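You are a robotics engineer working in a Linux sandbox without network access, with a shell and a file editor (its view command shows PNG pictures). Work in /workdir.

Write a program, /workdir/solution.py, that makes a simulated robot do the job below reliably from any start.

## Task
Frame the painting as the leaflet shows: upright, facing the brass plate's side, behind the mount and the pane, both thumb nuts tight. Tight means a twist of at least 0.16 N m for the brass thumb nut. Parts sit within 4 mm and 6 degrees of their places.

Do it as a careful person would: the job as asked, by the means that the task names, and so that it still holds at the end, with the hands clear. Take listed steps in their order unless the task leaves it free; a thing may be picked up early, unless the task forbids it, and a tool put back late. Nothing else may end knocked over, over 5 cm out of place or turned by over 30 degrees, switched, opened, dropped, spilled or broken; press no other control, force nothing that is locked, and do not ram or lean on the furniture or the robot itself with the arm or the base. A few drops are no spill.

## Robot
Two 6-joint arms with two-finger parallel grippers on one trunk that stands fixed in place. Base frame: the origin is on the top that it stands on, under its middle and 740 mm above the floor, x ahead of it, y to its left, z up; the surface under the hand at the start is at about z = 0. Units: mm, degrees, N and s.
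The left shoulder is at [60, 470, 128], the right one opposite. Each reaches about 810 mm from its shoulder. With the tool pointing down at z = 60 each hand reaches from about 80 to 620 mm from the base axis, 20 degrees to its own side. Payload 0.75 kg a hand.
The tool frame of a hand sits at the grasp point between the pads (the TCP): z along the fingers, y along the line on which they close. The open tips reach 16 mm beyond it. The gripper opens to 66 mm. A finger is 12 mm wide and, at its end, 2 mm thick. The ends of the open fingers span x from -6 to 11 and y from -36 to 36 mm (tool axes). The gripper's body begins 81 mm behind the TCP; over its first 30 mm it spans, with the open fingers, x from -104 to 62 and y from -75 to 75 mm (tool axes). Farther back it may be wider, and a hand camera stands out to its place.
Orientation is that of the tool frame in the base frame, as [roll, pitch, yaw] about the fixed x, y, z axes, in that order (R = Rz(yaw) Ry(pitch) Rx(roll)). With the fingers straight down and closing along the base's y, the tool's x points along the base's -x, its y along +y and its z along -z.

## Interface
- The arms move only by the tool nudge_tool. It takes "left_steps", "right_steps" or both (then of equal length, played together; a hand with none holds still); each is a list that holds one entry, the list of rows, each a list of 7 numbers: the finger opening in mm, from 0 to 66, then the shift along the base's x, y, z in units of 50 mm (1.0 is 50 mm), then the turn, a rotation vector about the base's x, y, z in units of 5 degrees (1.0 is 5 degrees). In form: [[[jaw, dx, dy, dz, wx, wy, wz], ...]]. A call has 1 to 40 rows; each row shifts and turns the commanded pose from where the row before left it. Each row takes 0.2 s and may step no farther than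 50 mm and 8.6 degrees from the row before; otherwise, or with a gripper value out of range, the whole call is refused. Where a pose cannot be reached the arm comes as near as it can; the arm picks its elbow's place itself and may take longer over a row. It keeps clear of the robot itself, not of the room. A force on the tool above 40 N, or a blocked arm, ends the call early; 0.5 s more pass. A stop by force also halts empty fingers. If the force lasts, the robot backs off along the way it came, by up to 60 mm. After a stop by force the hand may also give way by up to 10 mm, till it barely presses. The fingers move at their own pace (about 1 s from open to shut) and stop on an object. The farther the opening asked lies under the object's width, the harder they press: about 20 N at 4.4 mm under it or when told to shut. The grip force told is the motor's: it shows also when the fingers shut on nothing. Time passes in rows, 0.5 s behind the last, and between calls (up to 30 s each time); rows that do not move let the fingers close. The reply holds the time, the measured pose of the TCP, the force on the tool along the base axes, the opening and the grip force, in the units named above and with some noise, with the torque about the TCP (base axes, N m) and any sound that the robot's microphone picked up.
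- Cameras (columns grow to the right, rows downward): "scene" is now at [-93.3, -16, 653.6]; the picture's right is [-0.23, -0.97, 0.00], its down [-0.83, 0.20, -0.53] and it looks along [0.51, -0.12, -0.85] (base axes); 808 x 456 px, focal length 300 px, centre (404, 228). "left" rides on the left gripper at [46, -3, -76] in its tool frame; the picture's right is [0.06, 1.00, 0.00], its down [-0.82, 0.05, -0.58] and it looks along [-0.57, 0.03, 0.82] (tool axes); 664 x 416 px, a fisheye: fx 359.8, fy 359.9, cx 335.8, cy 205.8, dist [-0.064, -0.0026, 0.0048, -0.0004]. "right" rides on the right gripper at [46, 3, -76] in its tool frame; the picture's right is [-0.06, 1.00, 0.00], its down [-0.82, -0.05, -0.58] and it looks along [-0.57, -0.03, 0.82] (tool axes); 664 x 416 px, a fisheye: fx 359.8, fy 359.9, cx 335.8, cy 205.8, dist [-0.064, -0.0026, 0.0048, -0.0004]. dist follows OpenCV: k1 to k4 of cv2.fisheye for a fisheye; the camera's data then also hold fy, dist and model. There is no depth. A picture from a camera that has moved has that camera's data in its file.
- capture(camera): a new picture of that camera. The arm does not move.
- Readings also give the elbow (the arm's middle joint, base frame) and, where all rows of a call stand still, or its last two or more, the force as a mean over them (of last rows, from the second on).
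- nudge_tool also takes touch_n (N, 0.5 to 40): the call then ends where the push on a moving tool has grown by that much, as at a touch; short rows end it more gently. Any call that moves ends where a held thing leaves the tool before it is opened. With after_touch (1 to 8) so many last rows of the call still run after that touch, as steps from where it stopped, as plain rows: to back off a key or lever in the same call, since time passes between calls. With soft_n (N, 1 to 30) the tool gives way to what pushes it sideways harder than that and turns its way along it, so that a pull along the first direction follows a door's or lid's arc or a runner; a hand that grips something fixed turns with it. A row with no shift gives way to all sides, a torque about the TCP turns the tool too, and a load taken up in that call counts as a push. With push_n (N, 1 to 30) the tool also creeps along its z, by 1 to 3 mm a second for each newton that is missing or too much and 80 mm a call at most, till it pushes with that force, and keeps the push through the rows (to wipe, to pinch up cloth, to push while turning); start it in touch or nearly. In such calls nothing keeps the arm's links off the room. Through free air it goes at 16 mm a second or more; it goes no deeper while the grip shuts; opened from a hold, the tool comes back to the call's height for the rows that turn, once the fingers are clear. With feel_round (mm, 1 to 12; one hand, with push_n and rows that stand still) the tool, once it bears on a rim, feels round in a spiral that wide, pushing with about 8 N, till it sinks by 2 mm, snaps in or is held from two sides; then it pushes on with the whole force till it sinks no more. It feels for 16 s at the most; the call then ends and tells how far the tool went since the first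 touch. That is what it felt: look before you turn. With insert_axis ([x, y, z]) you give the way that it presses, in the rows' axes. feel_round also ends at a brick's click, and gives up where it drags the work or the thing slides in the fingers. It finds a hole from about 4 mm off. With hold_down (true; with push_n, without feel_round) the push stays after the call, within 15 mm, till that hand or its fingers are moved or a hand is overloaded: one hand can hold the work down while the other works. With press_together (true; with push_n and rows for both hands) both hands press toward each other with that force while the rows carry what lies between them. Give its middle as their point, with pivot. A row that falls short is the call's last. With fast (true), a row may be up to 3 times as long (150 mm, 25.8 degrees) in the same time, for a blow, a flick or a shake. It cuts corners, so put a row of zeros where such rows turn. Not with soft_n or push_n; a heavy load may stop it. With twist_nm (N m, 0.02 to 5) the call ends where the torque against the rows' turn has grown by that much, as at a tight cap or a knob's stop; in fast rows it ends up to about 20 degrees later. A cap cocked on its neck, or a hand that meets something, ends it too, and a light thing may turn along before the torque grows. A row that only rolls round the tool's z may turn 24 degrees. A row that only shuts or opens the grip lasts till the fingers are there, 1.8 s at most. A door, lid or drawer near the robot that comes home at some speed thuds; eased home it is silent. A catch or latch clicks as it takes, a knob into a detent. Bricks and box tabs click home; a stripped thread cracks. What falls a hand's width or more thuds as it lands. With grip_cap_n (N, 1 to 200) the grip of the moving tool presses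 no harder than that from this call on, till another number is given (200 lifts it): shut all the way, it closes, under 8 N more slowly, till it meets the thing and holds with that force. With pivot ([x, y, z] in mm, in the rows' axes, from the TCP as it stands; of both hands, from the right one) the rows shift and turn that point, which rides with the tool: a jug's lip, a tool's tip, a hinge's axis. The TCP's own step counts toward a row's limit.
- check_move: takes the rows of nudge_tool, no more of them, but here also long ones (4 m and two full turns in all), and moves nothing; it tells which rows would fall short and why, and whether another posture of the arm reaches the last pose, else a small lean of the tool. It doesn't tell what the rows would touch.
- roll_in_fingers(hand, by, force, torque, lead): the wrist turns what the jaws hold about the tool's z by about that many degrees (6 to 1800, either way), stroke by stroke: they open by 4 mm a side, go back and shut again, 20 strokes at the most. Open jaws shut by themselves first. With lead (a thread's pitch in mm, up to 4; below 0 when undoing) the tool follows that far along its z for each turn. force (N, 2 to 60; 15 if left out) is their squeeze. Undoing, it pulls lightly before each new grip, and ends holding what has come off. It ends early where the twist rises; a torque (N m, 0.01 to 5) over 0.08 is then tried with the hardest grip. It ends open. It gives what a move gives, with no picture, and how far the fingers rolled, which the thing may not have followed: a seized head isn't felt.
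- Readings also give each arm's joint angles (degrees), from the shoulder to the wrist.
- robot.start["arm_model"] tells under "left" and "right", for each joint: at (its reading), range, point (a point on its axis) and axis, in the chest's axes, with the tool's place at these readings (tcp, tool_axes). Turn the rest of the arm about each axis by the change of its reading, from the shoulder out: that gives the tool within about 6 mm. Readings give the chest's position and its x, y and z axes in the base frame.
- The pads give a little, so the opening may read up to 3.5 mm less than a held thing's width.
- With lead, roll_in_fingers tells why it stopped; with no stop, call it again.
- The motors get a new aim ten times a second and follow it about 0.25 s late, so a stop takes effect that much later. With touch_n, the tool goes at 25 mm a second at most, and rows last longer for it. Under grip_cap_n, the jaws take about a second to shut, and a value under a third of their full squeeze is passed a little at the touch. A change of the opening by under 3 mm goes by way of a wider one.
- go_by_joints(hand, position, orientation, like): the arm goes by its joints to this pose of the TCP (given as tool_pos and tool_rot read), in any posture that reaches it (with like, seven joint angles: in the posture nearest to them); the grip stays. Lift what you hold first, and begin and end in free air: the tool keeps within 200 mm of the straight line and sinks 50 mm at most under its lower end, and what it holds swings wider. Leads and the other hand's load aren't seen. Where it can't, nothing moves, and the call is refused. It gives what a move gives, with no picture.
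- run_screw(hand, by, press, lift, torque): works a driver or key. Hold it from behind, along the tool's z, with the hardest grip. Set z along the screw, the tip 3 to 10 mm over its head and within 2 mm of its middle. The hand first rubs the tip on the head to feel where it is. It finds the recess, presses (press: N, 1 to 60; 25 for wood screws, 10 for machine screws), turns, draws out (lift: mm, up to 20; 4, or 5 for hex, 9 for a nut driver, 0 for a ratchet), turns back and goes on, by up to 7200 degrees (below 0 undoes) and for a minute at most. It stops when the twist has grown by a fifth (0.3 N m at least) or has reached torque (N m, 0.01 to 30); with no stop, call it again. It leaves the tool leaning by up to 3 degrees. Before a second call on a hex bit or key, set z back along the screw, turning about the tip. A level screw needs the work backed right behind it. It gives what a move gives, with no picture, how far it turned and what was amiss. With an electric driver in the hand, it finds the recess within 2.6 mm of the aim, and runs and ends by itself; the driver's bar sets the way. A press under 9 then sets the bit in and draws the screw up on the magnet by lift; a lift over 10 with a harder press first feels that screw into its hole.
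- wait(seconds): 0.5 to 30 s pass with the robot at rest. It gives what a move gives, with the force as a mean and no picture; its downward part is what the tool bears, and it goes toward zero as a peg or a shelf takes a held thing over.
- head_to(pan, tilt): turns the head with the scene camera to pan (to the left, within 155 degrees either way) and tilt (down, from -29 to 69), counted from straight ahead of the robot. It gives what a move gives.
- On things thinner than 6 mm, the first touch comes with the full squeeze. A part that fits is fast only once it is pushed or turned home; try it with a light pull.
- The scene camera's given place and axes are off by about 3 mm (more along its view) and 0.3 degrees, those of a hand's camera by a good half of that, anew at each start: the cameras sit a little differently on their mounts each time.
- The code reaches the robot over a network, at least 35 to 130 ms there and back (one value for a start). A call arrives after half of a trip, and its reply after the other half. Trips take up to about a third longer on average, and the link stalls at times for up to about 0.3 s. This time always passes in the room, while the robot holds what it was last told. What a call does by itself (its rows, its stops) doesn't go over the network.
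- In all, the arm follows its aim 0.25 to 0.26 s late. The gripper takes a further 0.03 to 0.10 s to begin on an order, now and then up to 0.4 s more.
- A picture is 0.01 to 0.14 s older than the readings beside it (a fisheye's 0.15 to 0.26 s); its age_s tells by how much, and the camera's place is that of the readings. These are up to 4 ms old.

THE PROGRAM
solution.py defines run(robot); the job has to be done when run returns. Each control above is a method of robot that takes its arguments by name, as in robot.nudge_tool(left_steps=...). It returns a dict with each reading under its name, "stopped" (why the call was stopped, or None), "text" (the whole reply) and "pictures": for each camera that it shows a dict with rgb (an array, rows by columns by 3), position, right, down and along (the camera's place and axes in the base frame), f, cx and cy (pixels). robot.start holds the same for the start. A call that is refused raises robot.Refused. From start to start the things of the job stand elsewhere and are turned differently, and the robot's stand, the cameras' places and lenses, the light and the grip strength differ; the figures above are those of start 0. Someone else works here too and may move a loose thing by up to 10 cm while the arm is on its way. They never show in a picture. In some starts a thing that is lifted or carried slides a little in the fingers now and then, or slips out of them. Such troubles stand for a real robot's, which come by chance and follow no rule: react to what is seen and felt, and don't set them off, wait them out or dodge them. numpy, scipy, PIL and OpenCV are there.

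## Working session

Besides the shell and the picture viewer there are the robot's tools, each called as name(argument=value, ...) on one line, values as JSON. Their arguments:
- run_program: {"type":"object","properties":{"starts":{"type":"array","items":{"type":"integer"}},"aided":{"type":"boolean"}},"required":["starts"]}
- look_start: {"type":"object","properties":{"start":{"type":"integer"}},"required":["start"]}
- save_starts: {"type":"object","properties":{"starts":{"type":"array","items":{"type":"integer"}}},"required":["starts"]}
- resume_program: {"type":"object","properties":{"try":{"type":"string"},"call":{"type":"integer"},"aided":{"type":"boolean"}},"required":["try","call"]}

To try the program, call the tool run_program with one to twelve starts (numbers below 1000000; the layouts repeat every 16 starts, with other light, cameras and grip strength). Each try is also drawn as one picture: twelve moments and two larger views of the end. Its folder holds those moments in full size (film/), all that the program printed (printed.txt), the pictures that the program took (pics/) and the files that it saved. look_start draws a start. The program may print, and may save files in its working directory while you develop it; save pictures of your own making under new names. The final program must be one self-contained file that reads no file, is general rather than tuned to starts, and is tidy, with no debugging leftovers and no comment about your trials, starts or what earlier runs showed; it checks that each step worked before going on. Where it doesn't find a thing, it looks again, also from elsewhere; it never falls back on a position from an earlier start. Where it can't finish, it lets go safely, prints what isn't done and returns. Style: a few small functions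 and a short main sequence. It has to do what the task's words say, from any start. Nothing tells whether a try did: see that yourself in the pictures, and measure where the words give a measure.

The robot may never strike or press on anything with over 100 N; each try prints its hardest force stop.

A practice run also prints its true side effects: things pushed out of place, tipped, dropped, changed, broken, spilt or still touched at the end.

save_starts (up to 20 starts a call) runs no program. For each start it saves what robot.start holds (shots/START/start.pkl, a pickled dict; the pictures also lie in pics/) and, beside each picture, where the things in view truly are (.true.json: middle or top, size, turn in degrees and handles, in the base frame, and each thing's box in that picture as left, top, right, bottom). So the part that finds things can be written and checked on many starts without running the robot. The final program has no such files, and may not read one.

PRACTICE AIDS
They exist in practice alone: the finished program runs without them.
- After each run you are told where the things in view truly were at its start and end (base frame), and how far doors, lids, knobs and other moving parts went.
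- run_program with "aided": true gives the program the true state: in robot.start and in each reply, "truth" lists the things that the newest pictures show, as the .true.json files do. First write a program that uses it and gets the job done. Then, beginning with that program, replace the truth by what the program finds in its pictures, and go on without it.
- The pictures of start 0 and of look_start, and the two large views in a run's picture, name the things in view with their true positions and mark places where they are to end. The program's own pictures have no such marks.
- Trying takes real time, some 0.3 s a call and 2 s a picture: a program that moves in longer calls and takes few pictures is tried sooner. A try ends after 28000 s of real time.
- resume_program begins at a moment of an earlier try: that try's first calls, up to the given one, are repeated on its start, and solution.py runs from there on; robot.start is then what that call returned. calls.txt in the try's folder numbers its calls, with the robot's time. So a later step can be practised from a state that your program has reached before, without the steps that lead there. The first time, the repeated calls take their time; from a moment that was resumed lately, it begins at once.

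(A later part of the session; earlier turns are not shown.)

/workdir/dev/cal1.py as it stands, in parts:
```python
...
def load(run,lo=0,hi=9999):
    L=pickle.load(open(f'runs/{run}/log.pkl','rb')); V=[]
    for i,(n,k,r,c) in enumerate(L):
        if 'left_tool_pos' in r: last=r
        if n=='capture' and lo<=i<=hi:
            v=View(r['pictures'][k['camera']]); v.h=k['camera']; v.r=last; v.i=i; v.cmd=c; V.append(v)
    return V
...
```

```bash
cd /workdir && cat src/a_shapes.py
```

```text
"""Assemble the box frame: sides, painting, mount, pane, top rail and two thumb nuts.

Models of the parts are fitted to the edges in the pictures. One Kalman filter holds the poses
of all things together with the errors of the arms and cameras. Lengths are mm, angles degrees.
"""
from functools import cached_property
from itertools import product
from math import acos, atan2, cos, degrees, hypot, radians, sin

import cv2
import numpy as np
from scipy.linalg import block_diag
from scipy.spatial.transform import Rotation
from scipy.special import expit

norm = np.linalg.norm


class Trouble(Exception):
    """A step did not work out; it may be tried again."""


# ---------------------------------------------------------------- poses (4 x 4 matrices)

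def shift(x=0.0, y=0.0, z=0.0):
    T = np.eye(4)
    T[:3, 3] = x, y, z
    return T


def turn(axis, angle):
    i, j = {"x": (1, 2), "y": (2, 0), "z": (0, 1)}[axis]
    T = np.eye(4)
    T[i, i] = T[j, j] = cos(radians(angle))
    T[j, i] = sin(radians(angle))
    T[i, j] = -T[j, i]
    return T


def inverse(T):
    U = np.eye(4)
    U[:3, :3] = T[:3, :3].T
    U[:3, 3] = -T[:3, 3] @ T[:3, :3]
    return U


def apply(T, points):
    return np.asarray(points, float) @ T[:3, :3].T + T[:3, 3]


def twist(x):
    """The pose for a shift and a rotation vector."""
    T = shift(*x[:3])
    T[:3, :3] = cv2.Rodrigues(np.radians(np.asarray(x[3:], float)))[0]
    return T


def untwist(T):
    return np.r_[T[:3, 3], Rotation.from_matrix(T[:3, :3]).as_rotvec(degrees=True)]


def lean(T):
    """The angle between a pose's z axis and the vertical."""
    return degrees(acos(min(1.0, abs(T[2, 2]))))


def grid(*axes):
    return np.array(list(product(*axes)), float)


DOWN = turn("y", 180)


class Boxes:
    """A set of posed boxes, given as (pose, [(low corner, high corner), ...]) pairs."""

    def __init__(self, groups):
        items = [(T, np.array(box, float)) for T, boxes in groups for box in boxes]
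        self.poses = np.array([T @ shift(*box.mean(0)) for T, box in items]).reshape(-1, 4, 4)
        self.half = np.array([abs(box[1] - box[0]) / 2 for _, box in items]).reshape(-1, 1, 3)

    def local(self, points):
        return (points - self.poses[:, None, :3, 3]) @ self.poses[:, :3, :3]

    def distance(self, points):
        gap = np.maximum(abs(self.local(points)) - self.half, 0)
        return np.sqrt((gap * gap).sum(-1).min(initial=1e6))

    def hide(self, points, eye, margin):
        """Which of the points the boxes, grown by the margin, hide from the eye."""
        start = self.local(points)
        way = self.local(eye[None]) - start + 1e-9
        a, b = (-self.half - margin - start) / way, (self.half + margin - start) / way
        near, far = np.minimum(a, b).max(-1), np.maximum(a, b).min(-1)
        return ((near < far) & (far > 0) & (near < 1)).any(0)

    def corners(self):
        signs = grid((-1, 1), (-1, 1), (-1, 1))
        return [apply(T, signs * half) for T, half in zip(self.poses, self.half)]


def skin(boxes, step):
    """Points on the faces of the boxes, at most a step apart."""
    found = []
    for low, high in boxes:
        points = grid(*(np.linspace(a, b, int(np.ceil(abs(b - a) / step)) + 1) for a, b in zip(low, high)))
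        found.append(points[(np.isclose(points, low) | np.isclose(points, high)).any(1)])
    return np.vstack(found)


# ---------------------------------------------------------------- the parts
# Each origin is at the part's foot. The frame's x runs from its brass plate to its back.

ROD_Y, ROD_TOP, SILL = 86.5, 166.0, 34.0
SIDE_HEIGHT, SHEET_HEIGHT, RAIL_HEIGHT, LIP = 104.0, 102.0, 21.0, 5.0
GROOVE_PITCH, SLOT_PITCH, SLOT_FLOOR = 9.4, 55.0, 14.0


class Shape:
    """What is known of a part: its bulk, its edges, its colours and where it can be gripped."""

    def __init__(self, boxes=(), hull=None, dark=True):
        self.boxes = list(boxes)
        self.hull = hull or self.boxes
        self.dark = dark
        self.edges = np.zeros((0, 4, 3))
        self.bars = np.zeros((0, 7))
        self.dome = None
        self.tints = []
        self.grips = []
        self.tips = np.zeros((1, 3))

    def line(self, a, b, count, face=(0, 0, 0), other_face=(0, 0, 0)):
        """An edge from a to b; the face vectors lead from it across the faces that meet there."""
        a, b = np.array(a, float), np.array(b, float)
        along = (b - a) / norm(b - a)
        new = [(a + t * (b - a), along, face, other_face) for t in np.arange(1, count + 1) / (count + 1)]
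        self.edges = np.vstack([self.edges, new])

    def outline(self, low, high, counts):
        """The twelve edges of a box."""
        box = np.array([low, high], float)
        for axis, i, j in product(range(3), (0, 1), (0, 1)):
            u, v = (axis + 1) % 3, (axis + 2) % 3
            ends, faces = box.copy(), np.zeros((2, 3))
            ends[:, u], ends[:, v] = box[i, u], box[j, v]
            faces[0, u], faces[1, v] = box[1 - i, u] - box[i, u], box[1 - j, v] - box[j, v]
            if counts[axis]:
                self.line(*ends, counts[axis], *faces)

    def hole(self, centre, radius, count):
        for angle in np.arange(count) * 360 / count:
            out, along = turn("z", angle)[:3, :2].T
            self.edges = np.vstack([self.edges, [(centre + radius * out, along, -radius * out, -radius * out)]])

    def bar(self, a, b, radius, count):
        along = np.subtract(b, a) / norm(np.subtract(b, a))
        self.bars = np.vstack([self.bars, [[*p, *along, radius] for p in np.linspace(a, b, count)]])

    def grip(self, point, width, opening, headings, tilts, cost=0.0):
        for heading, tilt in product(headings, tilts):
            pose = shift(*point) @ turn("z", heading) @ turn("y", -tilt) @ DOWN
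            self.grips.append(Grip(pose, width, opening, cost + (tilt / 35) ** 2))

    def samples(self, eye, pixel):
        """The edge points as seen from the eye: place, direction and the two face vectors."""
        found = [self.edges]
        if len(self.bars):
            at, along = self.bars[:, :3], self.bars[:, 3:6]
            across = np.cross(along, at - eye)
            across *= np.maximum(self.bars[:, 6:], 1.1 * pixel) / norm(across, axis=1, keepdims=True)
            found += [np.stack([at + s * across, along, -2 * s * across, -2 * s * across], 1) for s in (1, -1)]
        if self.dome is not None:
            sight = self.dome.mean(0) - eye
            sight /= norm(sight)
            u, v = np.linalg.svd(sight[None])[2][1:]
            angles = np.arange(36) * np.pi / 18
            out = np.outer(np.cos(angles), u) + np.outer(np.sin(angles), v)
            rays = self.dome - eye
            at = self.dome[(rays @ out.T / (rays @ sight)[:, None]).argmax(0)]
            found.append(np.stack([at, np.cross(sight, out), -10 * out, -10 * out], 1))
        return np.vstack(found)

    @cached_property
    def skin(self):
        return skin(self.hull, 14)


class Grip:
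    """A pose of the tool in a part's frame, with the part's width there and the opening to come with."""

    def __init__(self, pose, width, opening, cost):
        self.pose, self.width, self.opening, self.cost = pose, width, opening, cost


TILTS = (0, 10, -10, 20, -20, 28, -28, 36, -36)


def plinth_shape():
    slate = (-42.9, -118, 0), (42.9, 118, 20)
    rods = [((-1.8, y - 1.8, SILL), (1.8, y + 1.8, ROD_TOP)) for y in (ROD_Y, -ROD_Y)]
    lips = [((s * 20, -99, SILL), (s * 22, 99, 38.8)) for s in (1, -1)]
    shape = Shape([slate, ((-22, -99, 20), (22, 99, SILL))] + lips + rods,
                  [slate, ((-22, -99, 20), (22, 99, 39))] + rods)
    shape.outline(*slate, (10, 20, 2))
    for s in (1, -1):
        shape.line((s * 22, -99, 20), (s * 22, 99, 20), 16, (s * 21, 0, 0), (0, 0, 19))
        shape.line((s * 22, -99, 38.8), (s * 22, 99, 38.8), 16)
        shape.line((-18, s * 99, 20), (18, s * 99, 20), 5, (0, s * 19, 0), (0, 0, 14))
        shape.line((-18, s * 99, SILL), (18, s * 99, SILL), 5)
        shape.bar((0, s * ROD_Y, 42), (0, s * ROD_Y, 162), 2.55, 14)
    shape.tints = [("slate", grid((-38, 0, 38), (-112, 112), [20])), ("slate", grid([-35], (-70, 0, 70), [20])),
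                   ("walnut", grid((-15, 15), (-93, -50, 0, 50, 93), [35])), ("brass", grid([-43], (-15, 0, 15), [10]))]
    shape.dark = False
    return shape


def side_shape():
    top = SIDE_HEIGHT
    ribs = [(-17, -11.6), (-7.2, -2.2), (2.2, 7.2), (11.6, 17)]
    shape = Shape([((-8.5, -17, 0), (8.5, 17, top))] + [((-16.5, a, 0), (-8.5, b, top - 3)) for a, b in ribs]
                  + [((-16.5, s * 14, 0), (-8.5, s * 17, top)) for s in (1, -1)],
                  [((-16.5, -17, 0), (8.5, 17, top))])
    for z, along in ((0, (0, 0, top)), (top, (0, 0, -top))):
        shape.line((8.5, -17, z), (8.5, 17, z), 9, (-17, 0, 0), along)
        shape.hole(np.array([0, 0, z]), 3.9, 10)
        for s in (1, -1):
            shape.line((-16.5, s * 17, z), (8.5, s * 17, z), 7, (0, -s * 34, 0), along)
            shape.line((-16.5, s * 14, z), (-16.5, s * 17, z), 1, (25, 0, 0), along)
            shape.line((-16.5, s * 3.7, z), (-16.5, s * 5.7, z), 1, (25, 0, 0), along)
        for y in (-GROOVE_PITCH, 0, GROOVE_PITCH):
            shape.line((-8.5, y - 2, z), (-8.5, y + 2, z), 1, (17, 0, 0), along)
    for s in (1, -1):
        shape.line((8.5, s * 17, 0), (8.5, s * 17, top), 12, (-25, 0, 0), (0, -s * 34, 0))
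        shape.line((-16.5, s * 17, 0), (-16.5, s * 17, top), 12, (25, 0, 0), (0, -s * 34, 0))
        for y, rib in ((2.2, 5), (7.2, -5), (11.6, 5.4)):
            shape.line((-16.5, s * y, 0), (-16.5, s * y, top), 4, (0, s * rib, 0), (0, -s * rib, 0))
    shape.tints = [("walnut", grid((-14, -4, 6), (-14, 0, 14), (3, 27, 52, 77, 101)))]
    shape.grip((-3, 0, top - 10), 34, 58, (0, 180), TILTS)
    shape.grip((-4, 0, top - 10), 25, 50, (90, 270), (0, 15, -15), cost=4)
    return shape


def sheet_shape(kind):
    top = SHEET_HEIGHT
    plate = (-1.5, -76, 0), (1.5, 76, top)
    shape = Shape([plate] if kind == "painting" else [], [plate], dark=False)
    if kind == "pane":
        for z in (1, top - 1):
            shape.bar((0, -72, z), (0, 72, z), 1.5, 13)
        for y in (-75, 75):
            shape.bar((0, y, 5), (0, y, top - 5), 1.5, 9)
        shape.tints = [("glass", grid([0], np.linspace(-72, 72, 9), [top - 1]))]
    else:
        shape.outline(*plate, (1, 18, 13))
    if kind == "mount":
        shape.outline((-1.5, -55, 18), (1.5, 55, top - 18), (0, 9, 6))
        shape.boxes = [((-1.5, s * 55, 0), (1.5, s * 76, top)) for s in (1, -1)]
        shape.boxes += [((-1.5, -76, z), (1.5, 76, z + 18)) for z in (0, top - 18)]
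        shape.tints = [("cream", np.vstack([grid([0], (-70, -35, 0, 35, 70), [94]), grid([0], (-68, 68), (50, 72))]))]
    if kind == "painting":
        shape.tints = [("brass", grid([-1.5], (-70, -35, 0, 35, 70), (24, 42)))]
    shape.grip((0, 0, top - 2), 3, 24, (90, 270), TILTS)
    shape.tips = grid([0], (-73, 73), [0])
    return shape


def rail_shape():
    top = RAIL_HEIGHT
    lips = [((s * 20, -99, 0), (s * 22, 99, LIP + 1)) for s in (1, -1)]
    shape = Shape([((-22, -99, LIP), (22, 99, top))] + lips, [((-22, -99, 0), (22, 99, top))])
    for s in (1, -1):
        shape.hole(np.array([0, s * ROD_Y, top]), 3.5, 8)
        shape.line((s * 22, -99, top), (s * 22, 99, top), 24, (-s * 44, 0, 0), (0, 0, -top))
        shape.line((s * 22, -99, 0), (s * 22, 99, 0), 18, (-s * 44, 0, 0), (0, 0, top))
        shape.line((-22, s * 99, top), (22, s * 99, top), 9, (0, -s * 99, 0), (0, 0, LIP - top))
        shape.line((-18, s * 99, LIP), (18, s * 99, LIP), 6, (0, -s * 99, 0), (0, 0, top - LIP))
        for t in (1, -1):
            shape.line((s * 22, t * 99, 0), (s * 22, t * 99, top), 3, (-s * 44, 0, 0), (0, -t * 99, 0))
    shape.tints = [("walnut", grid((-19, 0, 19), np.linspace(-96, 96, 7), (3, 19)))]
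    shape.grip((0, 0, top), 44, 66, (90, 270), TILTS)
    shape.tips = grid([0], (-ROD_Y, ROD_Y), [LIP])
    return shape


def nut_shape():
    shape = Shape([((-8, -8, 0), (8, 8, 17))], [((-12, -12, 0), (12, 12, 21))], dark=False)
    profile = [(11, 0), (12, 1)] + [(12 * cos(a), 14 + 7 * sin(a)) for a in np.linspace(0, np.pi / 2, 10)]
    shape.dome = np.array([(r * cos(a), r * sin(a), z) for r, z in profile for a in np.arange(48) * np.pi / 24])
    shape.tints = [("brass", np.vstack([grid((-6, 6), (-6, 6), (5, 13)), grid([0], (-8, 8), [9])]))]
    shape.grip((0, 0, 19.5), 24, 48, range(0, 360, 30), [0])
    return shape


def block_shape():
    box = (-75, -50, 0), (75, 50, 30)
    shape = Shape([box], dark=False)
    shape.outline(*box, (12, 10, 2))
    return shape


def leaflet_shape():
    depth, height = 135, 265
    steps = [((depth * k / 8, -210, 0), (193, 210, height * (k + 1) / 8)) for k in range(8)]
    shape = Shape([], steps, dark=False)
    corners = [(0, -210, 1), (0, 210, 1), (depth, 210, height), (depth, -210, height)]
    for a, b in zip(corners, corners[1:] + corners[:1]):
        shape.line(a, b, 20)
    shape.tints = [("paper", np.array([(depth * t, y, height * t) for t in np.linspace(0.02, 0.98, 7)
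                                       for y in (-204, -100, 0, 100, 204) if abs(y) > 200 or t < 0.1 or t > 0.9]))]
    return shape


def finger_outline(opening, side):
    """A finger's outline as its hand's camera sees it, in tool axes."""
    points = [(24, 62, -36), (24, 17, -33), (17.6, 21.8, -29.4), (8.4, 2.7, 16), (9.2, 0.1, 16.6), (-1.4, 0, 16.3),
              (-15.5, 3.9, -22.9), (-24.6, 6.4, -47.6), (-33, 8.5, -72), (-10, 62, -72)]
    return (np.array(points) + (0, opening / 2, 0)) * (1, side, 1)


def fingers_shape(opening):
    shape = Shape(dark=False)
    for side, (k, count) in product((1, -1), ((2, 14), (4, 5), (5, 10), (6, 8))):
        shape.line(*finger_outline(opening, side)[k:k + 2], count)
    return shape


def joined(parts):
    """One shape out of (pose, shape) pairs."""
    whole = Shape(dark=False)
    for T, shape in parts:
        offset = T[:3, 3]
        whole.boxes += [np.array(box) + offset for box in shape.boxes]
        whole.edges = np.vstack([whole.edges, shape.edges + np.vstack([offset, np.zeros((3, 3))])])
        whole.bars = np.vstack([whole.bars, shape.bars + np.r_[offset, np.zeros(4)]])
        whole.tints += [(tint, points + offset) for tint, points in shape.tints]
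    return whole
```

```bash
cd /workdir && cat src/b_vision.py
```

```text
# ---------------------------------------------------------------- pictures

class View:
    """One picture with its lens, and the camera that took it."""

    def __init__(self, picture, camera):
        self.camera = camera
        self.focal = np.array([picture["f"], picture.get("fy", picture["f"])])
        self.centre = np.array([picture["cx"], picture["cy"]])
        self.lens = picture["dist"] if picture.get("model") == "fisheye" else None
        self.image = cv2.GaussianBlur(np.asarray(picture["rgb"], np.float32), (0, 0), 0.7)
        self.size = np.array(self.image.shape[1::-1])
        self.free = np.zeros(self.image.shape[:2], np.uint8)
        self.free[4:-4, 4:-4] = 1

    def bend(self, angle):
        square = angle * angle
        return 1 + square * np.polyval(self.lens[::-1], square)

    def project(self, points):
        """Pixels of points given in the camera's axes."""
        if self.lens is None:
            return points[..., :2] / np.maximum(points[..., 2:], 1) * self.focal + self.centre
        radius = norm(points[..., :2], axis=-1, keepdims=True) + 1e-9
        angle = np.arctan2(radius, points[..., 2:])
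        return points[..., :2] * angle * self.bend(np.minimum(angle, 1.5)) / radius * self.focal + self.centre

    def on_plane(self, pixels, height):
        """Where the pixels' rays meet a level plane."""
        flat = (pixels - self.centre) / self.focal
        rays = np.c_[flat, np.ones(len(flat))]
        if self.lens is not None:
            angle = radius = norm(flat, axis=1, keepdims=True) + 1e-9
            for _ in range(8):
                angle = radius / self.bend(angle)
            rays = np.c_[flat / radius * np.sin(angle), np.cos(angle)]
        eye = self.camera.eye()
        rays = rays @ eye[:3, :3].T
        return eye[:3, 3] + rays * (height - eye[2, 3]) / np.minimum(rays[:, 2:], -1e-3)

    def pixels(self, points):
        return self.project(apply(inverse(self.camera.eye()), points))

    def read(self, layer, pixels):
        u = np.clip(np.rint(pixels), 0, self.size - 1).astype(int)
        return layer[u[..., 1], u[..., 0]]

    def cover(self, outline):
        """Leave out what lies behind an outline given in the camera's axes."""
        dense = np.vstack([np.linspace(a, b, 6) for a, b in zip(outline, np.roll(outline, -1, 0))])
        polygon = [np.rint(self.project(dense)).astype(np.int32)]
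        cv2.fillPoly(self.free, polygon, 0)
        cv2.polylines(self.free, polygon, True, 0, 7)

    @cached_property
    def slopes(self):
        """The colour gradients at three scales, coarse to fine."""
        levels = []
        for blur in (3.0, 1.7, 0.8):
            smooth = cv2.GaussianBlur(np.log(self.image + 25), (0, 0), blur) * hypot(blur, 1) / 8
            levels.append(np.dstack([cv2.Sobel(smooth, -1, 1, 0), cv2.Sobel(smooth, -1, 0, 1)]))
        return levels

    @cached_property
    def tints(self):
        """For each material, how well each pixel's colour fits it, judged against the table's colour."""
        pixels = grid(range(0, self.size[0], 6), range(0, self.size[1], 6))
        x, y, _ = self.on_plane(pixels, 0).T
        bench = (x > 0) & (x < 550) & (abs(y) < 520) & (self.read(self.free, pixels) > 0)
        colours = self.read(self.image, pixels[bench] if bench.sum() > 50 else pixels)
        warmth = colours[:, 0] * 1.5 - colours[:, 2]
        table = np.median(colours[warmth >= np.median(warmth)], 0)
        red, light, blue = np.moveaxis(np.log((self.image + 4) / (table + 4)), -1, 0)
        red, yellow = red - light, light - blue
        grey = expit((-yellow - 0.1) / 0.025)
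        return {"walnut": expit((red - 0.06) / 0.025) * expit((-light - 0.3) / 0.08) * expit((0.42 - yellow) / 0.06),
                "brass": expit((yellow - 0.3) / 0.07) * expit((light + 2) / 0.1),
                "slate": grey * expit((-light - 0.4) / 0.06) * expit((light + 1.4) / 0.1),
                "paper": grey * expit((light + 0.6) / 0.08),
                "cream": expit((-yellow - 0.04) / 0.015) * expit((light + 0.8) / 0.08),
                "glass": expit((0.6 * yellow - red - 0.04) / 0.012) * expit((-red - 0.02) / 0.012)
                * expit((light + 0.9) / 0.08),
                "table": (abs(red) < 0.06) & (abs(yellow) < 0.09) & (light > -0.9)}

    def nearest_edges(self, pixels, normals, darker, spread):
        """For each point, how far along its normal the likeliest edge lies, and how strong it is."""
        reach = np.ceil(2.5 * spread + 1.5)
        steps = np.arange(-reach, reach + 0.1, 0.5)
        sideways = normals[:, None, None, ::-1] * (1, -1) * np.array([-1.3, 0, 1.3])[:, None, None]
        where = pixels[:, None, None] + normals[:, None, None] * steps[:, None] + sideways
        strips = cv2.remap(self.image, where.reshape(len(pixels), -1, 2).astype(np.float32), None,
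                           cv2.INTER_CUBIC, borderMode=cv2.BORDER_REPLICATE).reshape(len(pixels), 3, -1, 3).mean(1)
        slope = strips[:, 2:] - strips[:, :-2]
        size = norm(slope, axis=-1)
        middle = size[:, 1:-1]
        strength = middle / (middle + 3 + 0.035 * strips[:, 2:-2].mean(-1))
        strength = strength * np.where(slope[:, 1:-1].sum(-1) * darker[:, None] > 0, 0.6, 1)
        peaks = (middle > size[:, :-2]) & (middle >= size[:, 2:])
        score = peaks * strength ** 2 * np.exp(-0.5 * (steps[2:-2] / spread) ** 2)
        i, j = np.arange(len(pixels)), score.argmax(1)
        a, b, c = size[i, j], size[i, j + 1], size[i, j + 2]
        offset = steps[j + 2] + 0.25 * np.clip((a - c) / (a - 2 * b + c - 1e-9), -1, 1)
        return offset, strength[i, j] * (score[i, j] > 0.015)


class Fit:
    """A shape's pose in one view, found from a guess (in camera axes) and that guess's covariance."""

    def __init__(self, view, shape, guess, covariance, screens):
        self.view, self.shape, self.guess, self.screens = view, shape, guess, screens
        self.root = np.linalg.cholesky(covariance + 1e-6 * np.eye(6))
        self.bulk = Boxes([(np.eye(4), shape.boxes)])
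        self.eye = view.camera.eye()
        self.pose, self.quality, self.count, self.share = guess, 0.0, 0, 0.0
        self.rows = self.misses = None

    def edges(self, pose):
        """The visible edge points: pixels, normals, their darker side and their motion with the pose."""
        view, eye = self.view, inverse(pose)[:3, 3]
        samples = self.shape.samples(eye, norm(eye) / view.focal[0])
        at, along, face, other_face = np.moveaxis(samples[~self.bulk.hide(samples[:, 0], eye, -0.2)], 1, 0)
        pixels = view.project(apply(pose, at))

        def motion(way):
            return (view.project(apply(pose, at + 0.02 * way)) - pixels) / 0.02

        normals = motion(along)[:, ::-1] * (-1, 1)
        normals /= norm(normals, axis=1, keepdims=True) + 1e-9
        a, b = (motion(face) * normals).sum(1), (motion(other_face) * normals).sum(1)
        distinct = (a * b >= 0) | (np.minimum(abs(a), abs(b)) > 3)
        keep = distinct & (view.read(view.free, pixels) > 0)
        keep &= ~self.screens.hide(apply(self.eye @ pose, at), self.eye[:3, 3], 0.5)
        darker = np.sign(a) * (a * b > 0) * self.shape.dark
        ways = list(np.eye(3)) + [np.cross(np.radians(axis), at) for axis in np.eye(3)]
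        flow = np.stack([motion(way) for way in ways], -1)
        return pixels[keep], normals[keep], darker[keep], flow[keep], keep.sum() / max(distinct.sum(), 1)

    def candidates(self, draws):
        """Poses worth refining, from a random search that narrows from coarse to fine."""
        pixels, normals, darker, flow, _ = self.edges(self.guess)
        if len(pixels) < 8:
            return []
        every = slice(None, None, 1 + len(pixels) // 110)
        pixels, normals, darker, flow = pixels[every], normals[every], darker[every], flow[every] @ self.root
        across = np.einsum("ni,nij->nj", normals, flow)
        _, reach, axes = np.linalg.svd(across / np.sqrt(len(across)), full_matrices=False)
        if reach[0] < 0.8:
            return [self.guess]
        random = np.random.default_rng(0)
        best = np.zeros((1, 6))
        for level, step in ((0 if reach[0] > 4 else 1, 1e3), (1, 3.0), (1, 1.5), (2, 0.8)):
            noise = random.normal(size=(draws, 6)) * np.minimum(step / (reach + 1e-9), 1.2 if step > 9 else 0.4) @ axes
            tries = np.vstack([best, best[random.integers(len(best), size=draws)] + noise])
            slopes = self.view.read(self.view.slopes[level], pixels + np.moveaxis(flow @ tries.T, -1, 0))
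            slope = slopes[..., :3] * normals[:, :1] + slopes[..., 3:] * normals[:, 1:]
            size = norm(slope, axis=-1)
            score = (size / (size + 0.12) * np.where(slope.sum(-1) * darker > 0, 0.5, 1)).mean(1)
            ranked = tries[np.argsort(0.003 * (tries ** 2).sum(1) - score)[:200]]
            best = spaced(ranked, ranked @ axes.T * reach, 1.5, 8)
        return [self.guess] + [self.guess @ twist(self.root @ x) for x in best[:2]]

    def refine(self, pose):
        prior = np.linalg.inv(self.root)
        for spread in (2.2, 1.6, 1.2, 1.0, 1.0):
            pixels, normals, darker, flow, share = self.edges(pose)
            if len(pixels) < 8:
                return
            offsets, strength = self.view.nearest_edges(pixels, normals, darker, spread)
            across = np.einsum("ni,nij->nj", normals, flow)
            drift, misses = prior @ untwist(inverse(self.guess) @ pose), offsets
            for _ in range(3):
                weights = strength / np.hypot(0.5 * spread, misses) / np.sqrt(1 + len(pixels) / 60)
                step = np.linalg.lstsq(np.vstack([across * weights[:, None], prior]),
                                       np.r_[offsets * weights, -drift], rcond=None)[0]
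                misses = offsets - across @ step
            pose = pose @ twist(step)
        hits = np.clip(strength / 0.5, 0, 1) ** 2 * np.exp(-0.5 * (misses / 0.7) ** 2)
        quality = hits.sum() / (len(hits) + 4) - 0.004 * norm(drift) ** 2
        if quality > self.quality:
            self.pose, self.quality, self.count, self.share = pose, quality, len(hits), share
            basis, self.rows = np.linalg.qr(across * weights[:, None])
            self.misses = basis.T @ (misses * weights)

    def solve(self, draws=700):
        for pose in self.candidates(draws):
            self.refine(pose)
        return self


def spaced(items, places, gap, count):
    """The first few items whose places lie at least a gap apart."""
    chosen, left = [], np.arange(len(items))
    while len(left) and len(chosen) < count:
        chosen.append(left[0])
        left = left[norm(places[left] - places[left[0]], axis=1) > gap]
    return items[chosen]


def colour_score(view, shape, pose, open_ground, offsets=np.zeros((1, 3))):
    """How well the colours speak for the shape at the pose moved by each offset, from -1 to 1."""
    total = 0
    for tint, points in shape.tints:
        pixels = view.pixels(apply(pose, points) + offsets[:, None])
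        total += ((2 * view.read(view.tints[tint], pixels) - 1) * view.read(open_ground, pixels)).sum(1)
    return total / sum(len(points) for _, points in shape.tints)


def bare_table(view, taken):
    """The part of the picture that shows the table top and none of the given boxes."""
    table = cv2.morphologyEx(view.tints["table"].astype(np.uint8), cv2.MORPH_OPEN, np.ones((7, 7), np.uint8))
    pixels = np.argwhere(table[::3, ::3])[:, ::-1] * 3
    x, y, _ = view.on_plane(pixels, 0).T
    ground = np.zeros_like(table)
    near = pixels[(x > -200) & (x < 800) & (abs(y) < 700)].astype(np.int32)
    if len(near):
        cv2.fillConvexPoly(ground, cv2.convexHull(near), 1)
    for corners in taken.corners():
        polygon = cv2.convexHull(np.rint(np.clip(view.pixels(corners), -5000, 5000)).astype(np.int32))
        cv2.fillConvexPoly(ground, polygon, 0)
        cv2.polylines(ground, [polygon], True, 0, 2)
    return ground * view.free


def colour_guesses(view, shape, rest, ground, count):
    """The poses on the table at which the colours speak most for the shape, resting as given."""
    tint, points = shape.tints[0]
    anchor = points[len(points) // 2]
    pixels = np.argwhere((view.tints[tint] > 0.5) & (ground > 0))[:, ::-1]
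    if not len(pixels):
        return []
    extent = norm(np.ptp(apply(rest, np.vstack([p for _, p in shape.tints]))[:, :2], axis=0))
    step = np.clip(extent / 50, 2.5, 7)
    spots = np.unique(np.rint(view.on_plane(pixels, apply(rest, anchor)[2]) / step), axis=0) * step
    found = []
    for yaw in np.arange(0, 360, 4 if extent > 100 else 15):
        pose = turn("z", yaw) @ rest
        offsets = (spots - apply(pose, anchor)) * (1, 1, 0)
        scores = colour_score(view, shape, pose, ground, offsets)
        found.append(np.c_[scores, offsets[:, :2], np.full(len(scores), yaw)][scores > 0.15])
    found = np.vstack(found)
    found = found[np.argsort(-found[:, 0])[:4000]]
    heading = np.radians(found[:, 3:]) * (shape.dome is None)
    places = np.c_[found[:, 1:3], np.cos(heading) * extent / 2, np.sin(heading) * extent / 2]
    return [shift(x, y) @ turn("z", yaw) @ rest for _, x, y, yaw in spaced(found, places, 4 * step, count)]


# ---------------------------------------------------------------- what the robot believes

class Belief:
    """A Kalman filter over all small corrections: of the arms, the cameras and the things."""

    def __init__(self):
        self.mean, self.cov = np.zeros(0), np.zeros((0, 0))

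    def add(self, sigma):
        part = np.arange(len(self.mean), len(self.mean) + len(sigma))
        self.mean = np.r_[self.mean, np.zeros(len(sigma))]
        self.cov = block_diag(self.cov, np.diag(np.square(sigma)))
        return part

    def reset(self, part, sigma):
        self.mean[part] = self.cov[part] = self.cov[:, part] = 0
        self.cov[part, part] = np.square(sigma)

    def blur(self, part, covariance):
        self.cov[np.ix_(part, part)] += covariance

    def slope(self, pose, parts):
        """How the result of pose() moves, in its own axes, with each of the named corrections."""
        back, slope = inverse(pose()), np.zeros((6, len(self.mean)))
        for k in np.unique(parts):
            self.mean[k] += 1e-3
            D = back @ pose()
            self.mean[k] -= 1e-3
            slope[:, k] = np.r_[D[:3, 3], np.degrees([D[2, 1], D[0, 2], D[1, 0]])] / 1e-3
        return slope

    def doubt(self, pose, parts):
        slope = self.slope(pose, parts)
        return slope @ self.cov @ slope.T

    def update(self, pose, parts, seen, rows, misses=0.0):
        """Take in that rows times the twist from seen to pose() equals misses, with unit noise."""
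        before = self.mean.copy()
        noise = np.eye(len(rows)) + rows @ rows.T * 0.1 ** 2
        for _ in range(3):
            H = rows @ self.slope(pose, parts)
            gain = np.linalg.solve(H @ self.cov @ H.T + noise, H @ self.cov).T
            news = misses - rows @ untwist(inverse(seen) @ pose()) + H @ (self.mean - before)
            self.mean = before + gain @ news
        kept = np.eye(len(before)) - gain @ H
        self.cov = kept @ self.cov @ kept.T + gain @ noise @ gain.T


class Thing:
    """A part whose pose is known relative to its parent: the table (None), an arm or another thing."""

    def __init__(self, name, shape, belief):
        self.name, self.shape, self.belief = name, shape, belief
        self.part = belief.add(np.ones(6))
        self.parent = self.place = None

    @property
    def known(self):
        return self.place is not None and (not isinstance(self.parent, Thing) or self.parent.known)

    def pose(self):
        local = self.place @ twist(self.belief.mean[self.part])
        return self.parent.pose() @ local if self.parent else local

    def parts(self):
        return np.r_[self.part, self.parent.parts()] if self.parent else self.part

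    def put(self, pose, sigma, parent=None, axes=None):
        """Believe it at the pose; the sigmas count along the given axes, by default the base's."""
        self.parent, self.place = parent, inverse(parent.pose()) @ pose if parent else pose
        self.belief.reset(self.part, np.zeros(6))
        self.belief.blur(self.part, spread(pose, sigma, axes))


def spread(pose, sigma, axes=None):
    """The covariance in a pose's own axes of shifts along, and turns about, other axes."""
    T = inverse(pose) @ (shift(*pose[:3, 3]) if axes is None else axes)
    R = T[:3, :3]
    carry = np.block([[R, np.radians(np.cross(T[:3, 3], R.T).T)], [np.zeros((3, 3)), R]])
    return carry @ np.diag(np.square(sigma)) @ carry.T
```

```bash
cd /workdir && cat dev/kin.py dev/explib2.py dev/cal1.py dev/mont.py; cat shots/0/pics/*scene*.true.json | head -c 3500; ls shots/0 shots/0/pics
```

```text
import numpy as np
from scipy.spatial.transform import Rotation as Rot
def Rz(a): return Rot.from_euler('z',a,degrees=True).as_matrix()
def Ry(a): return Rot.from_euler('y',a,degrees=True).as_matrix()
def Rx(a): return Rot.from_euler('x',a,degrees=True).as_matrix()
DOWN=np.diag([-1.,1,-1])
SH={'left':np.array([60,470,128.]),'right':np.array([60,-470,128.])}
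UP=np.array([59.55,0,300.]); FORE=300.; HAND=199.75
def chain(h,q):
    s=SH[h]; R1=Rz(q[0]); R2=R1@Ry(q[1]); e=s+R2@UP; R3=R2@Ry(q[2]-90); w=e+R3[:,0]*FORE
    R4=R3@Rx(q[3]); R5=R4@Ry(q[4]); R=R5@Rx(q[5])@Ry(90)
    return w+R[:,2]*HAND,R,np.array([s,s,e,w,w,w]),np.array([[0,0,1],R1[:,1],R1[:,1],R3[:,0],R4[:,1],R5[:,0]])
def fk(h,q): return chain(h,q)[:2]
def jac(h,q):
    p,R,P,A=chain(h,q); return np.vstack([np.cross(A,p-P).T,A.T])
def ik(h,p,R):
    w=p-R[:,2]*HAND-SH[h]; a=np.degrees(np.arctan2(w[1],w[0])); r=np.hypot(w[0],w[1]); d=np.hypot(r,w[2]); u=np.linalg.norm(UP)
    c=(u*u+d*d-FORE**2)/(2*u*d)
    if abs(c)>1: return None
    el=np.arctan2(w[2],r)+np.arccos(c); q1=np.degrees(np.arctan2(UP[2],UP[0])-el)
    pit=-np.degrees(np.arctan2(w[2]-u*np.sin(el),r-u*np.cos(el)))
    M=(Rz(a)@Ry(pit)).T@R@Ry(-90)
    return np.array([a,q1,pit-q1+90,*Rot.from_matrix(M).as_euler('XYX',degrees=True)])
def Rof(r,h): return Rot.from_euler('xyz',r[h+'_tool_rot'],degrees=True).as_matrix()
def pose(r,h): return np.array(r[h+'_tool_pos'],float),Rof(r,h)
def qread(r,h):
    q=np.array(r[h+'_joint angles'])[[0,1,3,4,5,6]]
    return q*([-1,1,1,-1,1,-1] if h=='left' else 1)
def tau(r,h):
    q=ik(h,*pose(r,h)); return jac(h,q).T@np.r_[np.array(r[h+'_force'])/1000,r[h+'_ft_torque']]
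import pickle
LOG=[]
class B:
    def __init__(s,robot):
        s.robot=robot; s.r=robot.start; LOG.append(('start',None,robot.start,None))
        s.cp={h:np.array(s.r[h+'_tool_pos'],float) for h in ('left','right')}
        s.cR={h:Rof(s.r,h) for h in ('left','right')}
        s.jaw={h:s.r[h+'_gripper_width'] for h in ('left','right')}
    def call(s,name,**k):
        r=getattr(s.robot,name)(**k); LOG.append((name,k,r,{h:(s.cp[h],s.cR[h]) for h in s.cp}))
        if 'left_tool_pos' in r: s.r=r
        return r
    def path(s,h,poses,step=30,rest=0,**k):
        rows=[]
        for p,R in poses:
            p=np.array(p,float)
            q=ik(h,p,R); assert q is not None and q[2]>18 and q[4]<124,(p,q)
            d=p-s.cp[h]; w=Rot.from_matrix(R@s.cR[h].T).as_rotvec(degrees=True)
            n=int(max(1,np.ceil(np.linalg.norm(d)/step),np.ceil(np.linalg.norm(w)/8)))
            rows+=[[float(s.jaw[h]),*map(float,d/n/50),*map(float,w/n/5)]]*n
            s.cp[h]=p; s.cR[h]=R
        rows+=[[float(s.jaw[h]),0,0,0,0,0,0]]*rest
        r=s.call('nudge_tool',**{h+'_steps':[rows]},**k)
        return r
    def show(s,h):
        r=s.r; p,R=s.cp[h],s.cR[h]
        e=np.array(r[h+'_tool_pos'])-p
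        print(len(LOG)-1,h[0],'t',r['t'],'err',e.round(1),'dq',(ik(h,*pose(r,h))-ik(h,p,R)).round(2),'tau',tau(r,h).round(2),'w',r[h+'_gripper_width'],r['stopped'] or '')
    def go(s,h,p=None,R=None,jaw=None,**k):
        if jaw is not None: s.jaw[h]=jaw
        return s.path(h,[(s.cp[h] if p is None else p,s.cR[h] if R is None else R)],**k)
    def cap(s,c): return s.call('capture',camera=c)
    def look(s,h,target,dist,yaw,pitch,aim=25,roll=0):
        R=Rz(yaw)@Ry(-pitch)@DOWN@Rz(roll)
        al=R@Ry(-aim)[:,2]; cam=np.array(target)-al*dist
        p=cam-R@np.array([46,0,-76]); q=ik(h,p,R)
        if q is None or q[2]<=18 or q[4]>=124: print('skip',target,dist,yaw,pitch,p); return
        s.go(h,p,R,rest=2); return s.cap(h)
def save(): pickle.dump(LOG,open('log.pkl','wb'))
np.set_printoptions(suppress=True,linewidth=200)
import sys,pickle; sys.path.insert(0,'dev')
from vis0 import *; from mont import *
np.set_printoptions(suppress=True,linewidth=200,precision=2)
def plinth(d):
    hs,hr,hl,wr,lr,wi,ry,rr,ws=d
    s=Shape(); s.boxes=[((-ws,-118,0),(ws,118,hs)),((-wr,-lr,hs),(wr,lr,hr)),((wi,-lr,hr),(wr,lr,hl-2)),((-wr,-lr,hr),(-wi,lr,hl-2)),((wr-1,-lr,hr),(wr,lr,hl)),((-wr,-lr,hr),(1-wr,lr,hl))]
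    for a in (1,-1):
        for z in (0,hs):
            s.line((a*ws,-118,z),(a*ws,118,z),24); s.line((-ws,a*118,z),(ws,a*118,z),12)
        for z in (hs,hl): s.line((a*wr,-lr,z),(a*wr,lr,z),20)
        for z in (hs,hr): s.line((-wi,a*lr,z),(wi,a*lr,z),6)
        for b in (1,-1):
            s.line((a*(ws-.3),b*117.7,0),(a*(ws-.3),b*117.7,hs),2); s.line((a*wr,b*lr,hs),(a*wr,b*lr,hl),3)
        s.rods.append((0,a*ry,40,150,rr,14)); s.boxes.append(((-2,a*ry-2,hr),(2,a*ry+2,166)))
    return s
MASK={}
for h in ('left','right'):
    m=(cv2.imread(f'pics/fing_{h}.png').max(-1)<75).astype(np.uint8); m[:230,240:420]=0; MASK[h]=cv2.dilate(m,np.ones((15,15),np.uint8))
def vis(v,sh,T):
    P,D=sh.samples(T[:3,3]); Ti=inv(T); uv,n=normals(v,ap(Ti,P),D@Ti[:3,:3].T)
    ok=~sh.hides(P,T[:3,3])&(uv>4).all(1)&(uv<np.array(v.rgb.shape[1::-1])-5).all(1)
    if v.h in MASK: u=uv[ok].astype(int); ok[ok]=MASK[v.h][u[:,1],u[:,0]]==0
    return P,uv,n,ok
def fitcam(v,sh,T,sigs=(4,3,2,1.5,1,1),big=50):
    T0=T
    if big:
        P,uv,n,ok=vis(v,sh,T); X=coarse(v,uv[ok],n[ok],big)
        T=T0@tw(gn(lambda x:np.r_[(v.proj(ap(inv(T0@tw(x)),P[ok]))-X).ravel()/20,x/[8,8,8,4,4,4]],np.zeros(6)))
    for sig in sigs:
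        P,uv,n,ok=vis(v,sh,T); d,w=match(v,uv[ok],n[ok],sig); X=uv[ok]+n[ok]*d[:,None]; r=d
        for _ in range(3):
            ww=w/np.sqrt(1+(r/(0.5*sig))**2)/sig
            f=lambda x:np.r_[((v.proj(ap(inv(T@tw(x)),P[ok]))-X)*n[ok]).sum(1)*ww,untw(inv(T0)@T@tw(x))/[15,15,15,5,5,5]]
            T=T@tw(gn(f,np.zeros(6),1)); r=((v.proj(ap(inv(T),P[ok]))-X)*n[ok]).sum(1)
    v.m=(ok,X,n[ok],ww); v.q=np.mean((abs(r)<.7)&(w>.3)); return T
def bundle(V,mk,d,rounds=4):
    for _ in range(rounds):
        A=np.eye(len(d))*1e-2; b=np.zeros(len(d)); sh=mk(d); shs=[mk(d+e*1e-3) for e in np.eye(len(d))]
        for v in V:
            v.Tt=fitcam(v,sh,v.Tt,(1.5,1),0); ok,X,n,w=v.m
            if v.q<.35: continue
            f=lambda s,x:((v.proj(ap(inv(v.Tt@tw(x)),s.samples(v.Tt[:3,3])[0][ok]))-X)*n).sum(1)*w
            r=f(sh,np.zeros(6)); Jx=np.array([(f(sh,e*1e-3)-r)/1e-3 for e in np.eye(6)]).T; Jd=np.array([(f(s,np.zeros(6))-r)/1e-3 for s in shs]).T
            Jd-=Jx@np.linalg.lstsq(Jx,Jd,rcond=None)[0]; A+=Jd.T@Jd; b-=Jd.T@r
        d=d+np.linalg.solve(A,b); print(d,np.mean([v.q for v in V]))
    return d
def load(run,lo=0,hi=9999):
    L=pickle.load(open(f'runs/{run}/log.pkl','rb')); V=[]
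    for i,(n,k,r,c) in enumerate(L):
        if 'left_tool_pos' in r: last=r
        if n=='capture' and lo<=i<=hi:
            v=View(r['pictures'][k['camera']]); v.h=k['camera']; v.r=last; v.i=i; v.cmd=c; V.append(v)
    return V
if __name__=='__main__':
    V=[v for v in load('004_start3',0,126) if v.i not in (64,66,120,122)]; O=T_((280,0,0))
    d=np.array([16,30,35,22,99,18,86,3,43.]); sh=plinth(d)
    for v in V: v.Tt=fitcam(v,sh,inv(O)@v.T,big=50 if v.h!='scene' else 6)
    d=bundle([v for v in V if v.h!='scene'],plinth,d,6)
    for v in V:
        if v.h=='scene': continue
        Tr=T_(*pose(v.r,v.h)); Tt=O@v.Tt@inv(v.T)@Tr
        print(v.i,v.h,round(v.q,2),Tt[:3,3]-Tr[:3,3],untw(Tt@inv(Tr))[3:],'dq',ik(v.h,Tt[:3,3],Tt[:3,:3])-qread(v.r,v.h) if ik(v.h,Tt[:3,3],Tt[:3,:3]) is not None else None,qread(v.r,v.h).round(0))
    pickle.dump([(v.i,v.h,v.q,v.T,O@v.Tt,{k:x for k,x in v.r.items() if k!='pictures'},v.cmd) for v in V],open('dev/cal1.pkl','wb'))
    sh=plinth(d); ims=[]
    for v in V[8::12]+V[-1:]:
        P,uv,n,ok=vis(v,sh,v.Tt); ims.append(draw(v,uv[ok],1.6,(170,0,500,330)))
    mont(ims,'pics/a.png',3)
import sys,cv2,numpy as np
def mont(ims,out,cols=2,scale=1,rot=False,labels=None):
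    ims=[cv2.imread(i) if isinstance(i,str) else i for i in ims]
    if rot: ims=[i[::-1,::-1].copy() for i in ims]
    ims=[cv2.resize(i,None,fx=scale,fy=scale,interpolation=cv2.INTER_CUBIC if scale>1 else cv2.INTER_AREA) for i in ims]
    h=max(i.shape[0] for i in ims); w=max(i.shape[1] for i in ims)
    rows=-(-len(ims)//cols); W=np.zeros((rows*h,cols*w,3),np.uint8)
    for k,i in enumerate(ims):
        if labels: cv2.putText(i,str(labels[k]),(4,16),0,0.5,(0,255,255),1)
        W[k//cols*h:k//cols*h+i.shape[0],k%cols*w:k%cols*w+i.shape[1]]=i
    cv2.imwrite(out,W)
{"time_s": 0.0, "things": [{"name": "grooved frame side", "centre": [234.0, -77.0, 52.0], "size": [25.0, 34.0, 104.0], "yaw": 4.0, "tilt": 0, "foot_top_z": [0.0, 104.0], "box": [387, 224, 405, 259]}, {"name": "grooved frame side", "centre": [134.0, -86.0, 52.0], "size": [25.0, 34.0, 104.0], "yaw": 125.0, "tilt": 0, "foot_top_z": [0.0, 104.0], "box": [401, 263, 422, 299]}, {"name": "wheat field painting", "centre": [362.0, 295.0, 65.0], "size": [152.0, 3.0, 102.0], "yaw": -112.0, "tilt": 0, "foot_top_z": [14.0, 116.0], "box": [183, 208, 267, 241]}, {"name": "cream window mount", "centre": [464.0, 254.0, 65.0], "size": [152.0, 3.0, 102.0], "yaw": -112.0, "tilt": 0, "foot_top_z": [14.0, 116.0], "box": [208, 170, 283, 204]}, {"name": "clear pane", "centre": [413.0, 274.0, 65.0], "size": [152.0, 3.0, 102.0], "yaw": -112.0, "tilt": 0, "foot_top_z": [14.0, 116.0], "box": [196, 188, 276, 222]}, {"name": "frame top rail", "centre": [257.0, -374.0, 11.0], "size": [198.0, 44.0, 21.0], "yaw": -5.0, "tilt": 0, "foot_top_z": [0.0, 21.0], "box": [487, 186, 531, 257]}, {"name": "brass thumb nut", "centre": [165.0, -209.0, 11.0], "size": [24.0, 24.0, 21.0], "yaw": -72.0, "tilt": 0, "foot_top_z": [0.0, 21.0], "box": [452, 259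, 463, 271]}, {"name": "brass thumb nut", "centre": [366.0, -454.0, 11.0], "size": [24.0, 24.0, 21.0], "yaw": 168.0, "tilt": 0, "foot_top_z": [0.0, 21.0], "box": [513, 178, 523, 187]}, {"name": "slotted block", "centre": [413.0, 274.0, 15.0], "size": [100.0, 150.0, 30.0], "yaw": -112.0, "tilt": 0, "foot_top_z": [0.0, 30.0], "box": [212, 189, 276, 248]}, {"name": "slate plinth", "centre": [330.0, 50.0, 83.0], "size": [236.0, 86.0, 166.0], "yaw": -90.0, "tilt": 0, "foot_top_z": [0.0, 166.0], "box": [282, 181, 387, 254]}, {"name": "leaflet", "centre": [597.0, -237.0, 133.0], "size": [420.0, 193.0, 265.0], "yaw": -98.0, "tilt": 0, "foot_top_z": [0.0, 265.0], "box": [339, 39, 508, 168]}]}shots/0:
pics
start.pkl

shots/0/pics:
000_left.json
000_left.png
000_left.true.json
000_right.json
000_right.png
000_right.true.json
000_scene.json
000_scene.png
000_scene.true.json
```

View /workdir/start0/pics/000_scene.png

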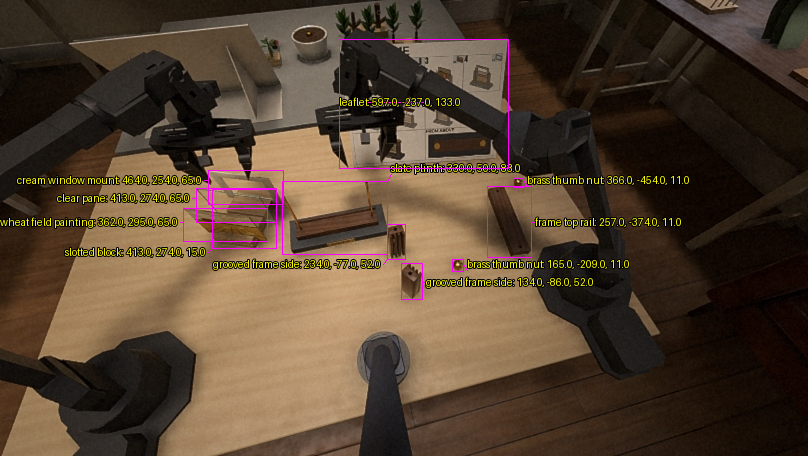

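```bash
cd /workdir && sed -n '/^def run/,$p' solution.py; head -75 runs/005_start2/printed.txt | cut -c1-150; python3 - <<'E'
import json
for s in range(16):
    T=json.load(open(f'shots/{s}/pics/000_scene.true.json'))['things']
    print(s,' | '.join(f"{t['name'].split()[-1][:5]} {t['centre'][0]:.0f},{t['centre'][1]:.0f},{t['yaw']:.0f}" for t in T if t['name'].split()[-1] not in('painting','mount','pane')))
E
```

```text
def run(robot):
    b=B(robot); rng=np.random.default_rng(0)
    try:
        Q0={}
        for h,sg in (('left',1),('right',-1)):
            b.cp[h]=np.array([330,sg*170,250.]); b.cR[h]=Rz(-sg*90)@DOWN
            r=b.call('go_by_joints',hand=h,position=b.cp[h].tolist(),orientation=Rot.from_matrix(b.cR[h]).as_euler('xyz',degrees=True).tolist())
            Q0[h]=ik(h,b.cp[h],b.cR[h])
        D={h:np.zeros(6) for h in Q0}; V={h:np.zeros(6) for h in Q0}
        for i in range(130):
            k={}
            for h in Q0:
                sw=rng.random(6)<0.15
                V[h]=np.where(sw|(i==0),rng.choice([-1,1],6)*rng.choice([0,.08,.15,.3,.6],6),V[h])
                V[h]=np.where(abs(D[h])>2.5,-np.sign(D[h])*abs(V[h]),V[h])
                D[h]=D[h]+V[h]
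                p,R=fk(h,Q0[h]+D[h]); w=Rot.from_matrix(R@b.cR[h].T).as_rotvec(degrees=True)
                k[h+'_steps']=[[[66,*map(float,(p-b.cp[h])/50),*map(float,w/5)],[66,0,0,0,0,0,0]]]
                b.cp[h]=p; b.cR[h]=R
            b.call('nudge_tool',**k)
    finally: save()
0 side 234,-77,4 | side 134,-86,125 | rail 257,-374,-5 | nut 165,-209,-72 | nut 366,-454,168 | block 413,274,-112 | plint 330,50,-90 | leafl 597,-237,-98
1 side 160,-69,175 | side 278,-171,43 | rail 179,80,-105 | nut 275,-288,-116 | nut 360,-423,-131 | plint 330,100,-90 | block 316,329,-67 | leafl 546,-280,-106
2 side 284,-225,1 | side 300,-342,12 | rail 390,-292,-76 | nut 182,-265,-16 | nut 234,-396,-86 | plint 330,-50,-90 | block 274,262,-53 | leafl 603,-388,-95
3 side 203,-187,155 | side 126,-151,17 | rail 346,-315,105 | nut 201,-321,-80 | nut 191,-397,104 | plint 280,0,-90 | leafl 525,-235,-89 | block 214,265,-121
4 side 334,-135,27 | side 294,-72,1 | rail 388,-320,-57 | nut 387,-130,-38 | nut 212,-339,173 | plint 330,100,-90 | block 466,344,-97 | leafl 589,-239,-89
5 side 196,-71,-19 | side 119,-69,17 | rail 394,-237,90 | nut 335,-177,82 | nut 331,-314,78 | plint 330,100,-90 | block 264,320,-83 | leafl 584,-268,-78
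6 side 167,50,-55 | side 142,-76,122 | rail 369,-136,80 | nut 325,-276,31 | nut 215,-340,-113 | plint 280,100,-90 | block 395,361,-93 | leafl 566,-252,-89
7 side 163,14,157 | side 223,-68,23 | rail 345,-182,91 | nut 242,-122,2 | nut 350,-417,135 | block 375,410,-101 | leafl 522,-128,-87 | plint 330,100,-90
8 side 95,-146,-94 | side 226,-182,-17 | rail 326,-267,80 | nut 151,-272,-101 | nut 215,-471,107 | block 261,250,-125 | plint 280,0,-90 | leafl 517,-256,-84
9 side 236,-163,16 | side 195,-264,-116 | rail 103,-135,-90 | nut 170,-368,-32 | nut 298,-417,143 | plint 280,0,-90 | leafl 451,-372,-87 | block 165,268,-67
10 side 377,-119,112 | side 170,-140,-90 | rail 462,37,85 | nut 370,-299,-121 | nut 401,-222,-29 | plint 330,100,-90 | block 296,388,-125 | leafl 611,-243,-89
11 side 340,-267,174 | side 295,-266,6 | rail 109,-150,-50 | nut 339,-359,-83 | nut 201,-388,103 | plint 330,-50,-90 | leafl 572,-319,-81 | block 362,227,-65
12 side 109,-153,-22 | side 247,-226,-16 | rail 356,-351,57 | nut 157,-235,-72 | nut 235,-374,-9 | plint 280,0,-90 | block 210,263,-53 | leafl 559,-348,-91
13 side 143,-132,-167 | side 159,-237,113 | rail 301,-187,-78 | nut 285,-359,-91 | nut 250,-503,119 | block 360,333,-119 | plint 230,50,-90 | leafl 510,-326,-91
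14 side 173,-84,-5 | side 180,-235,56 | rail 299,-253,71 | nut 147,-367,-129 | nut 357,-404,-93 | plint 280,0,-90 | block 219,297,-98 | leafl 498,-391,-91
15 side 233,-210,99 | side 155,-297,8 | rail 339,-258,-103 | nut 192,-373,-59 | nut 293,-501,-4 | plint 280,0,-90 | block 153,271,-83 | leafl 547,-361,-93
```

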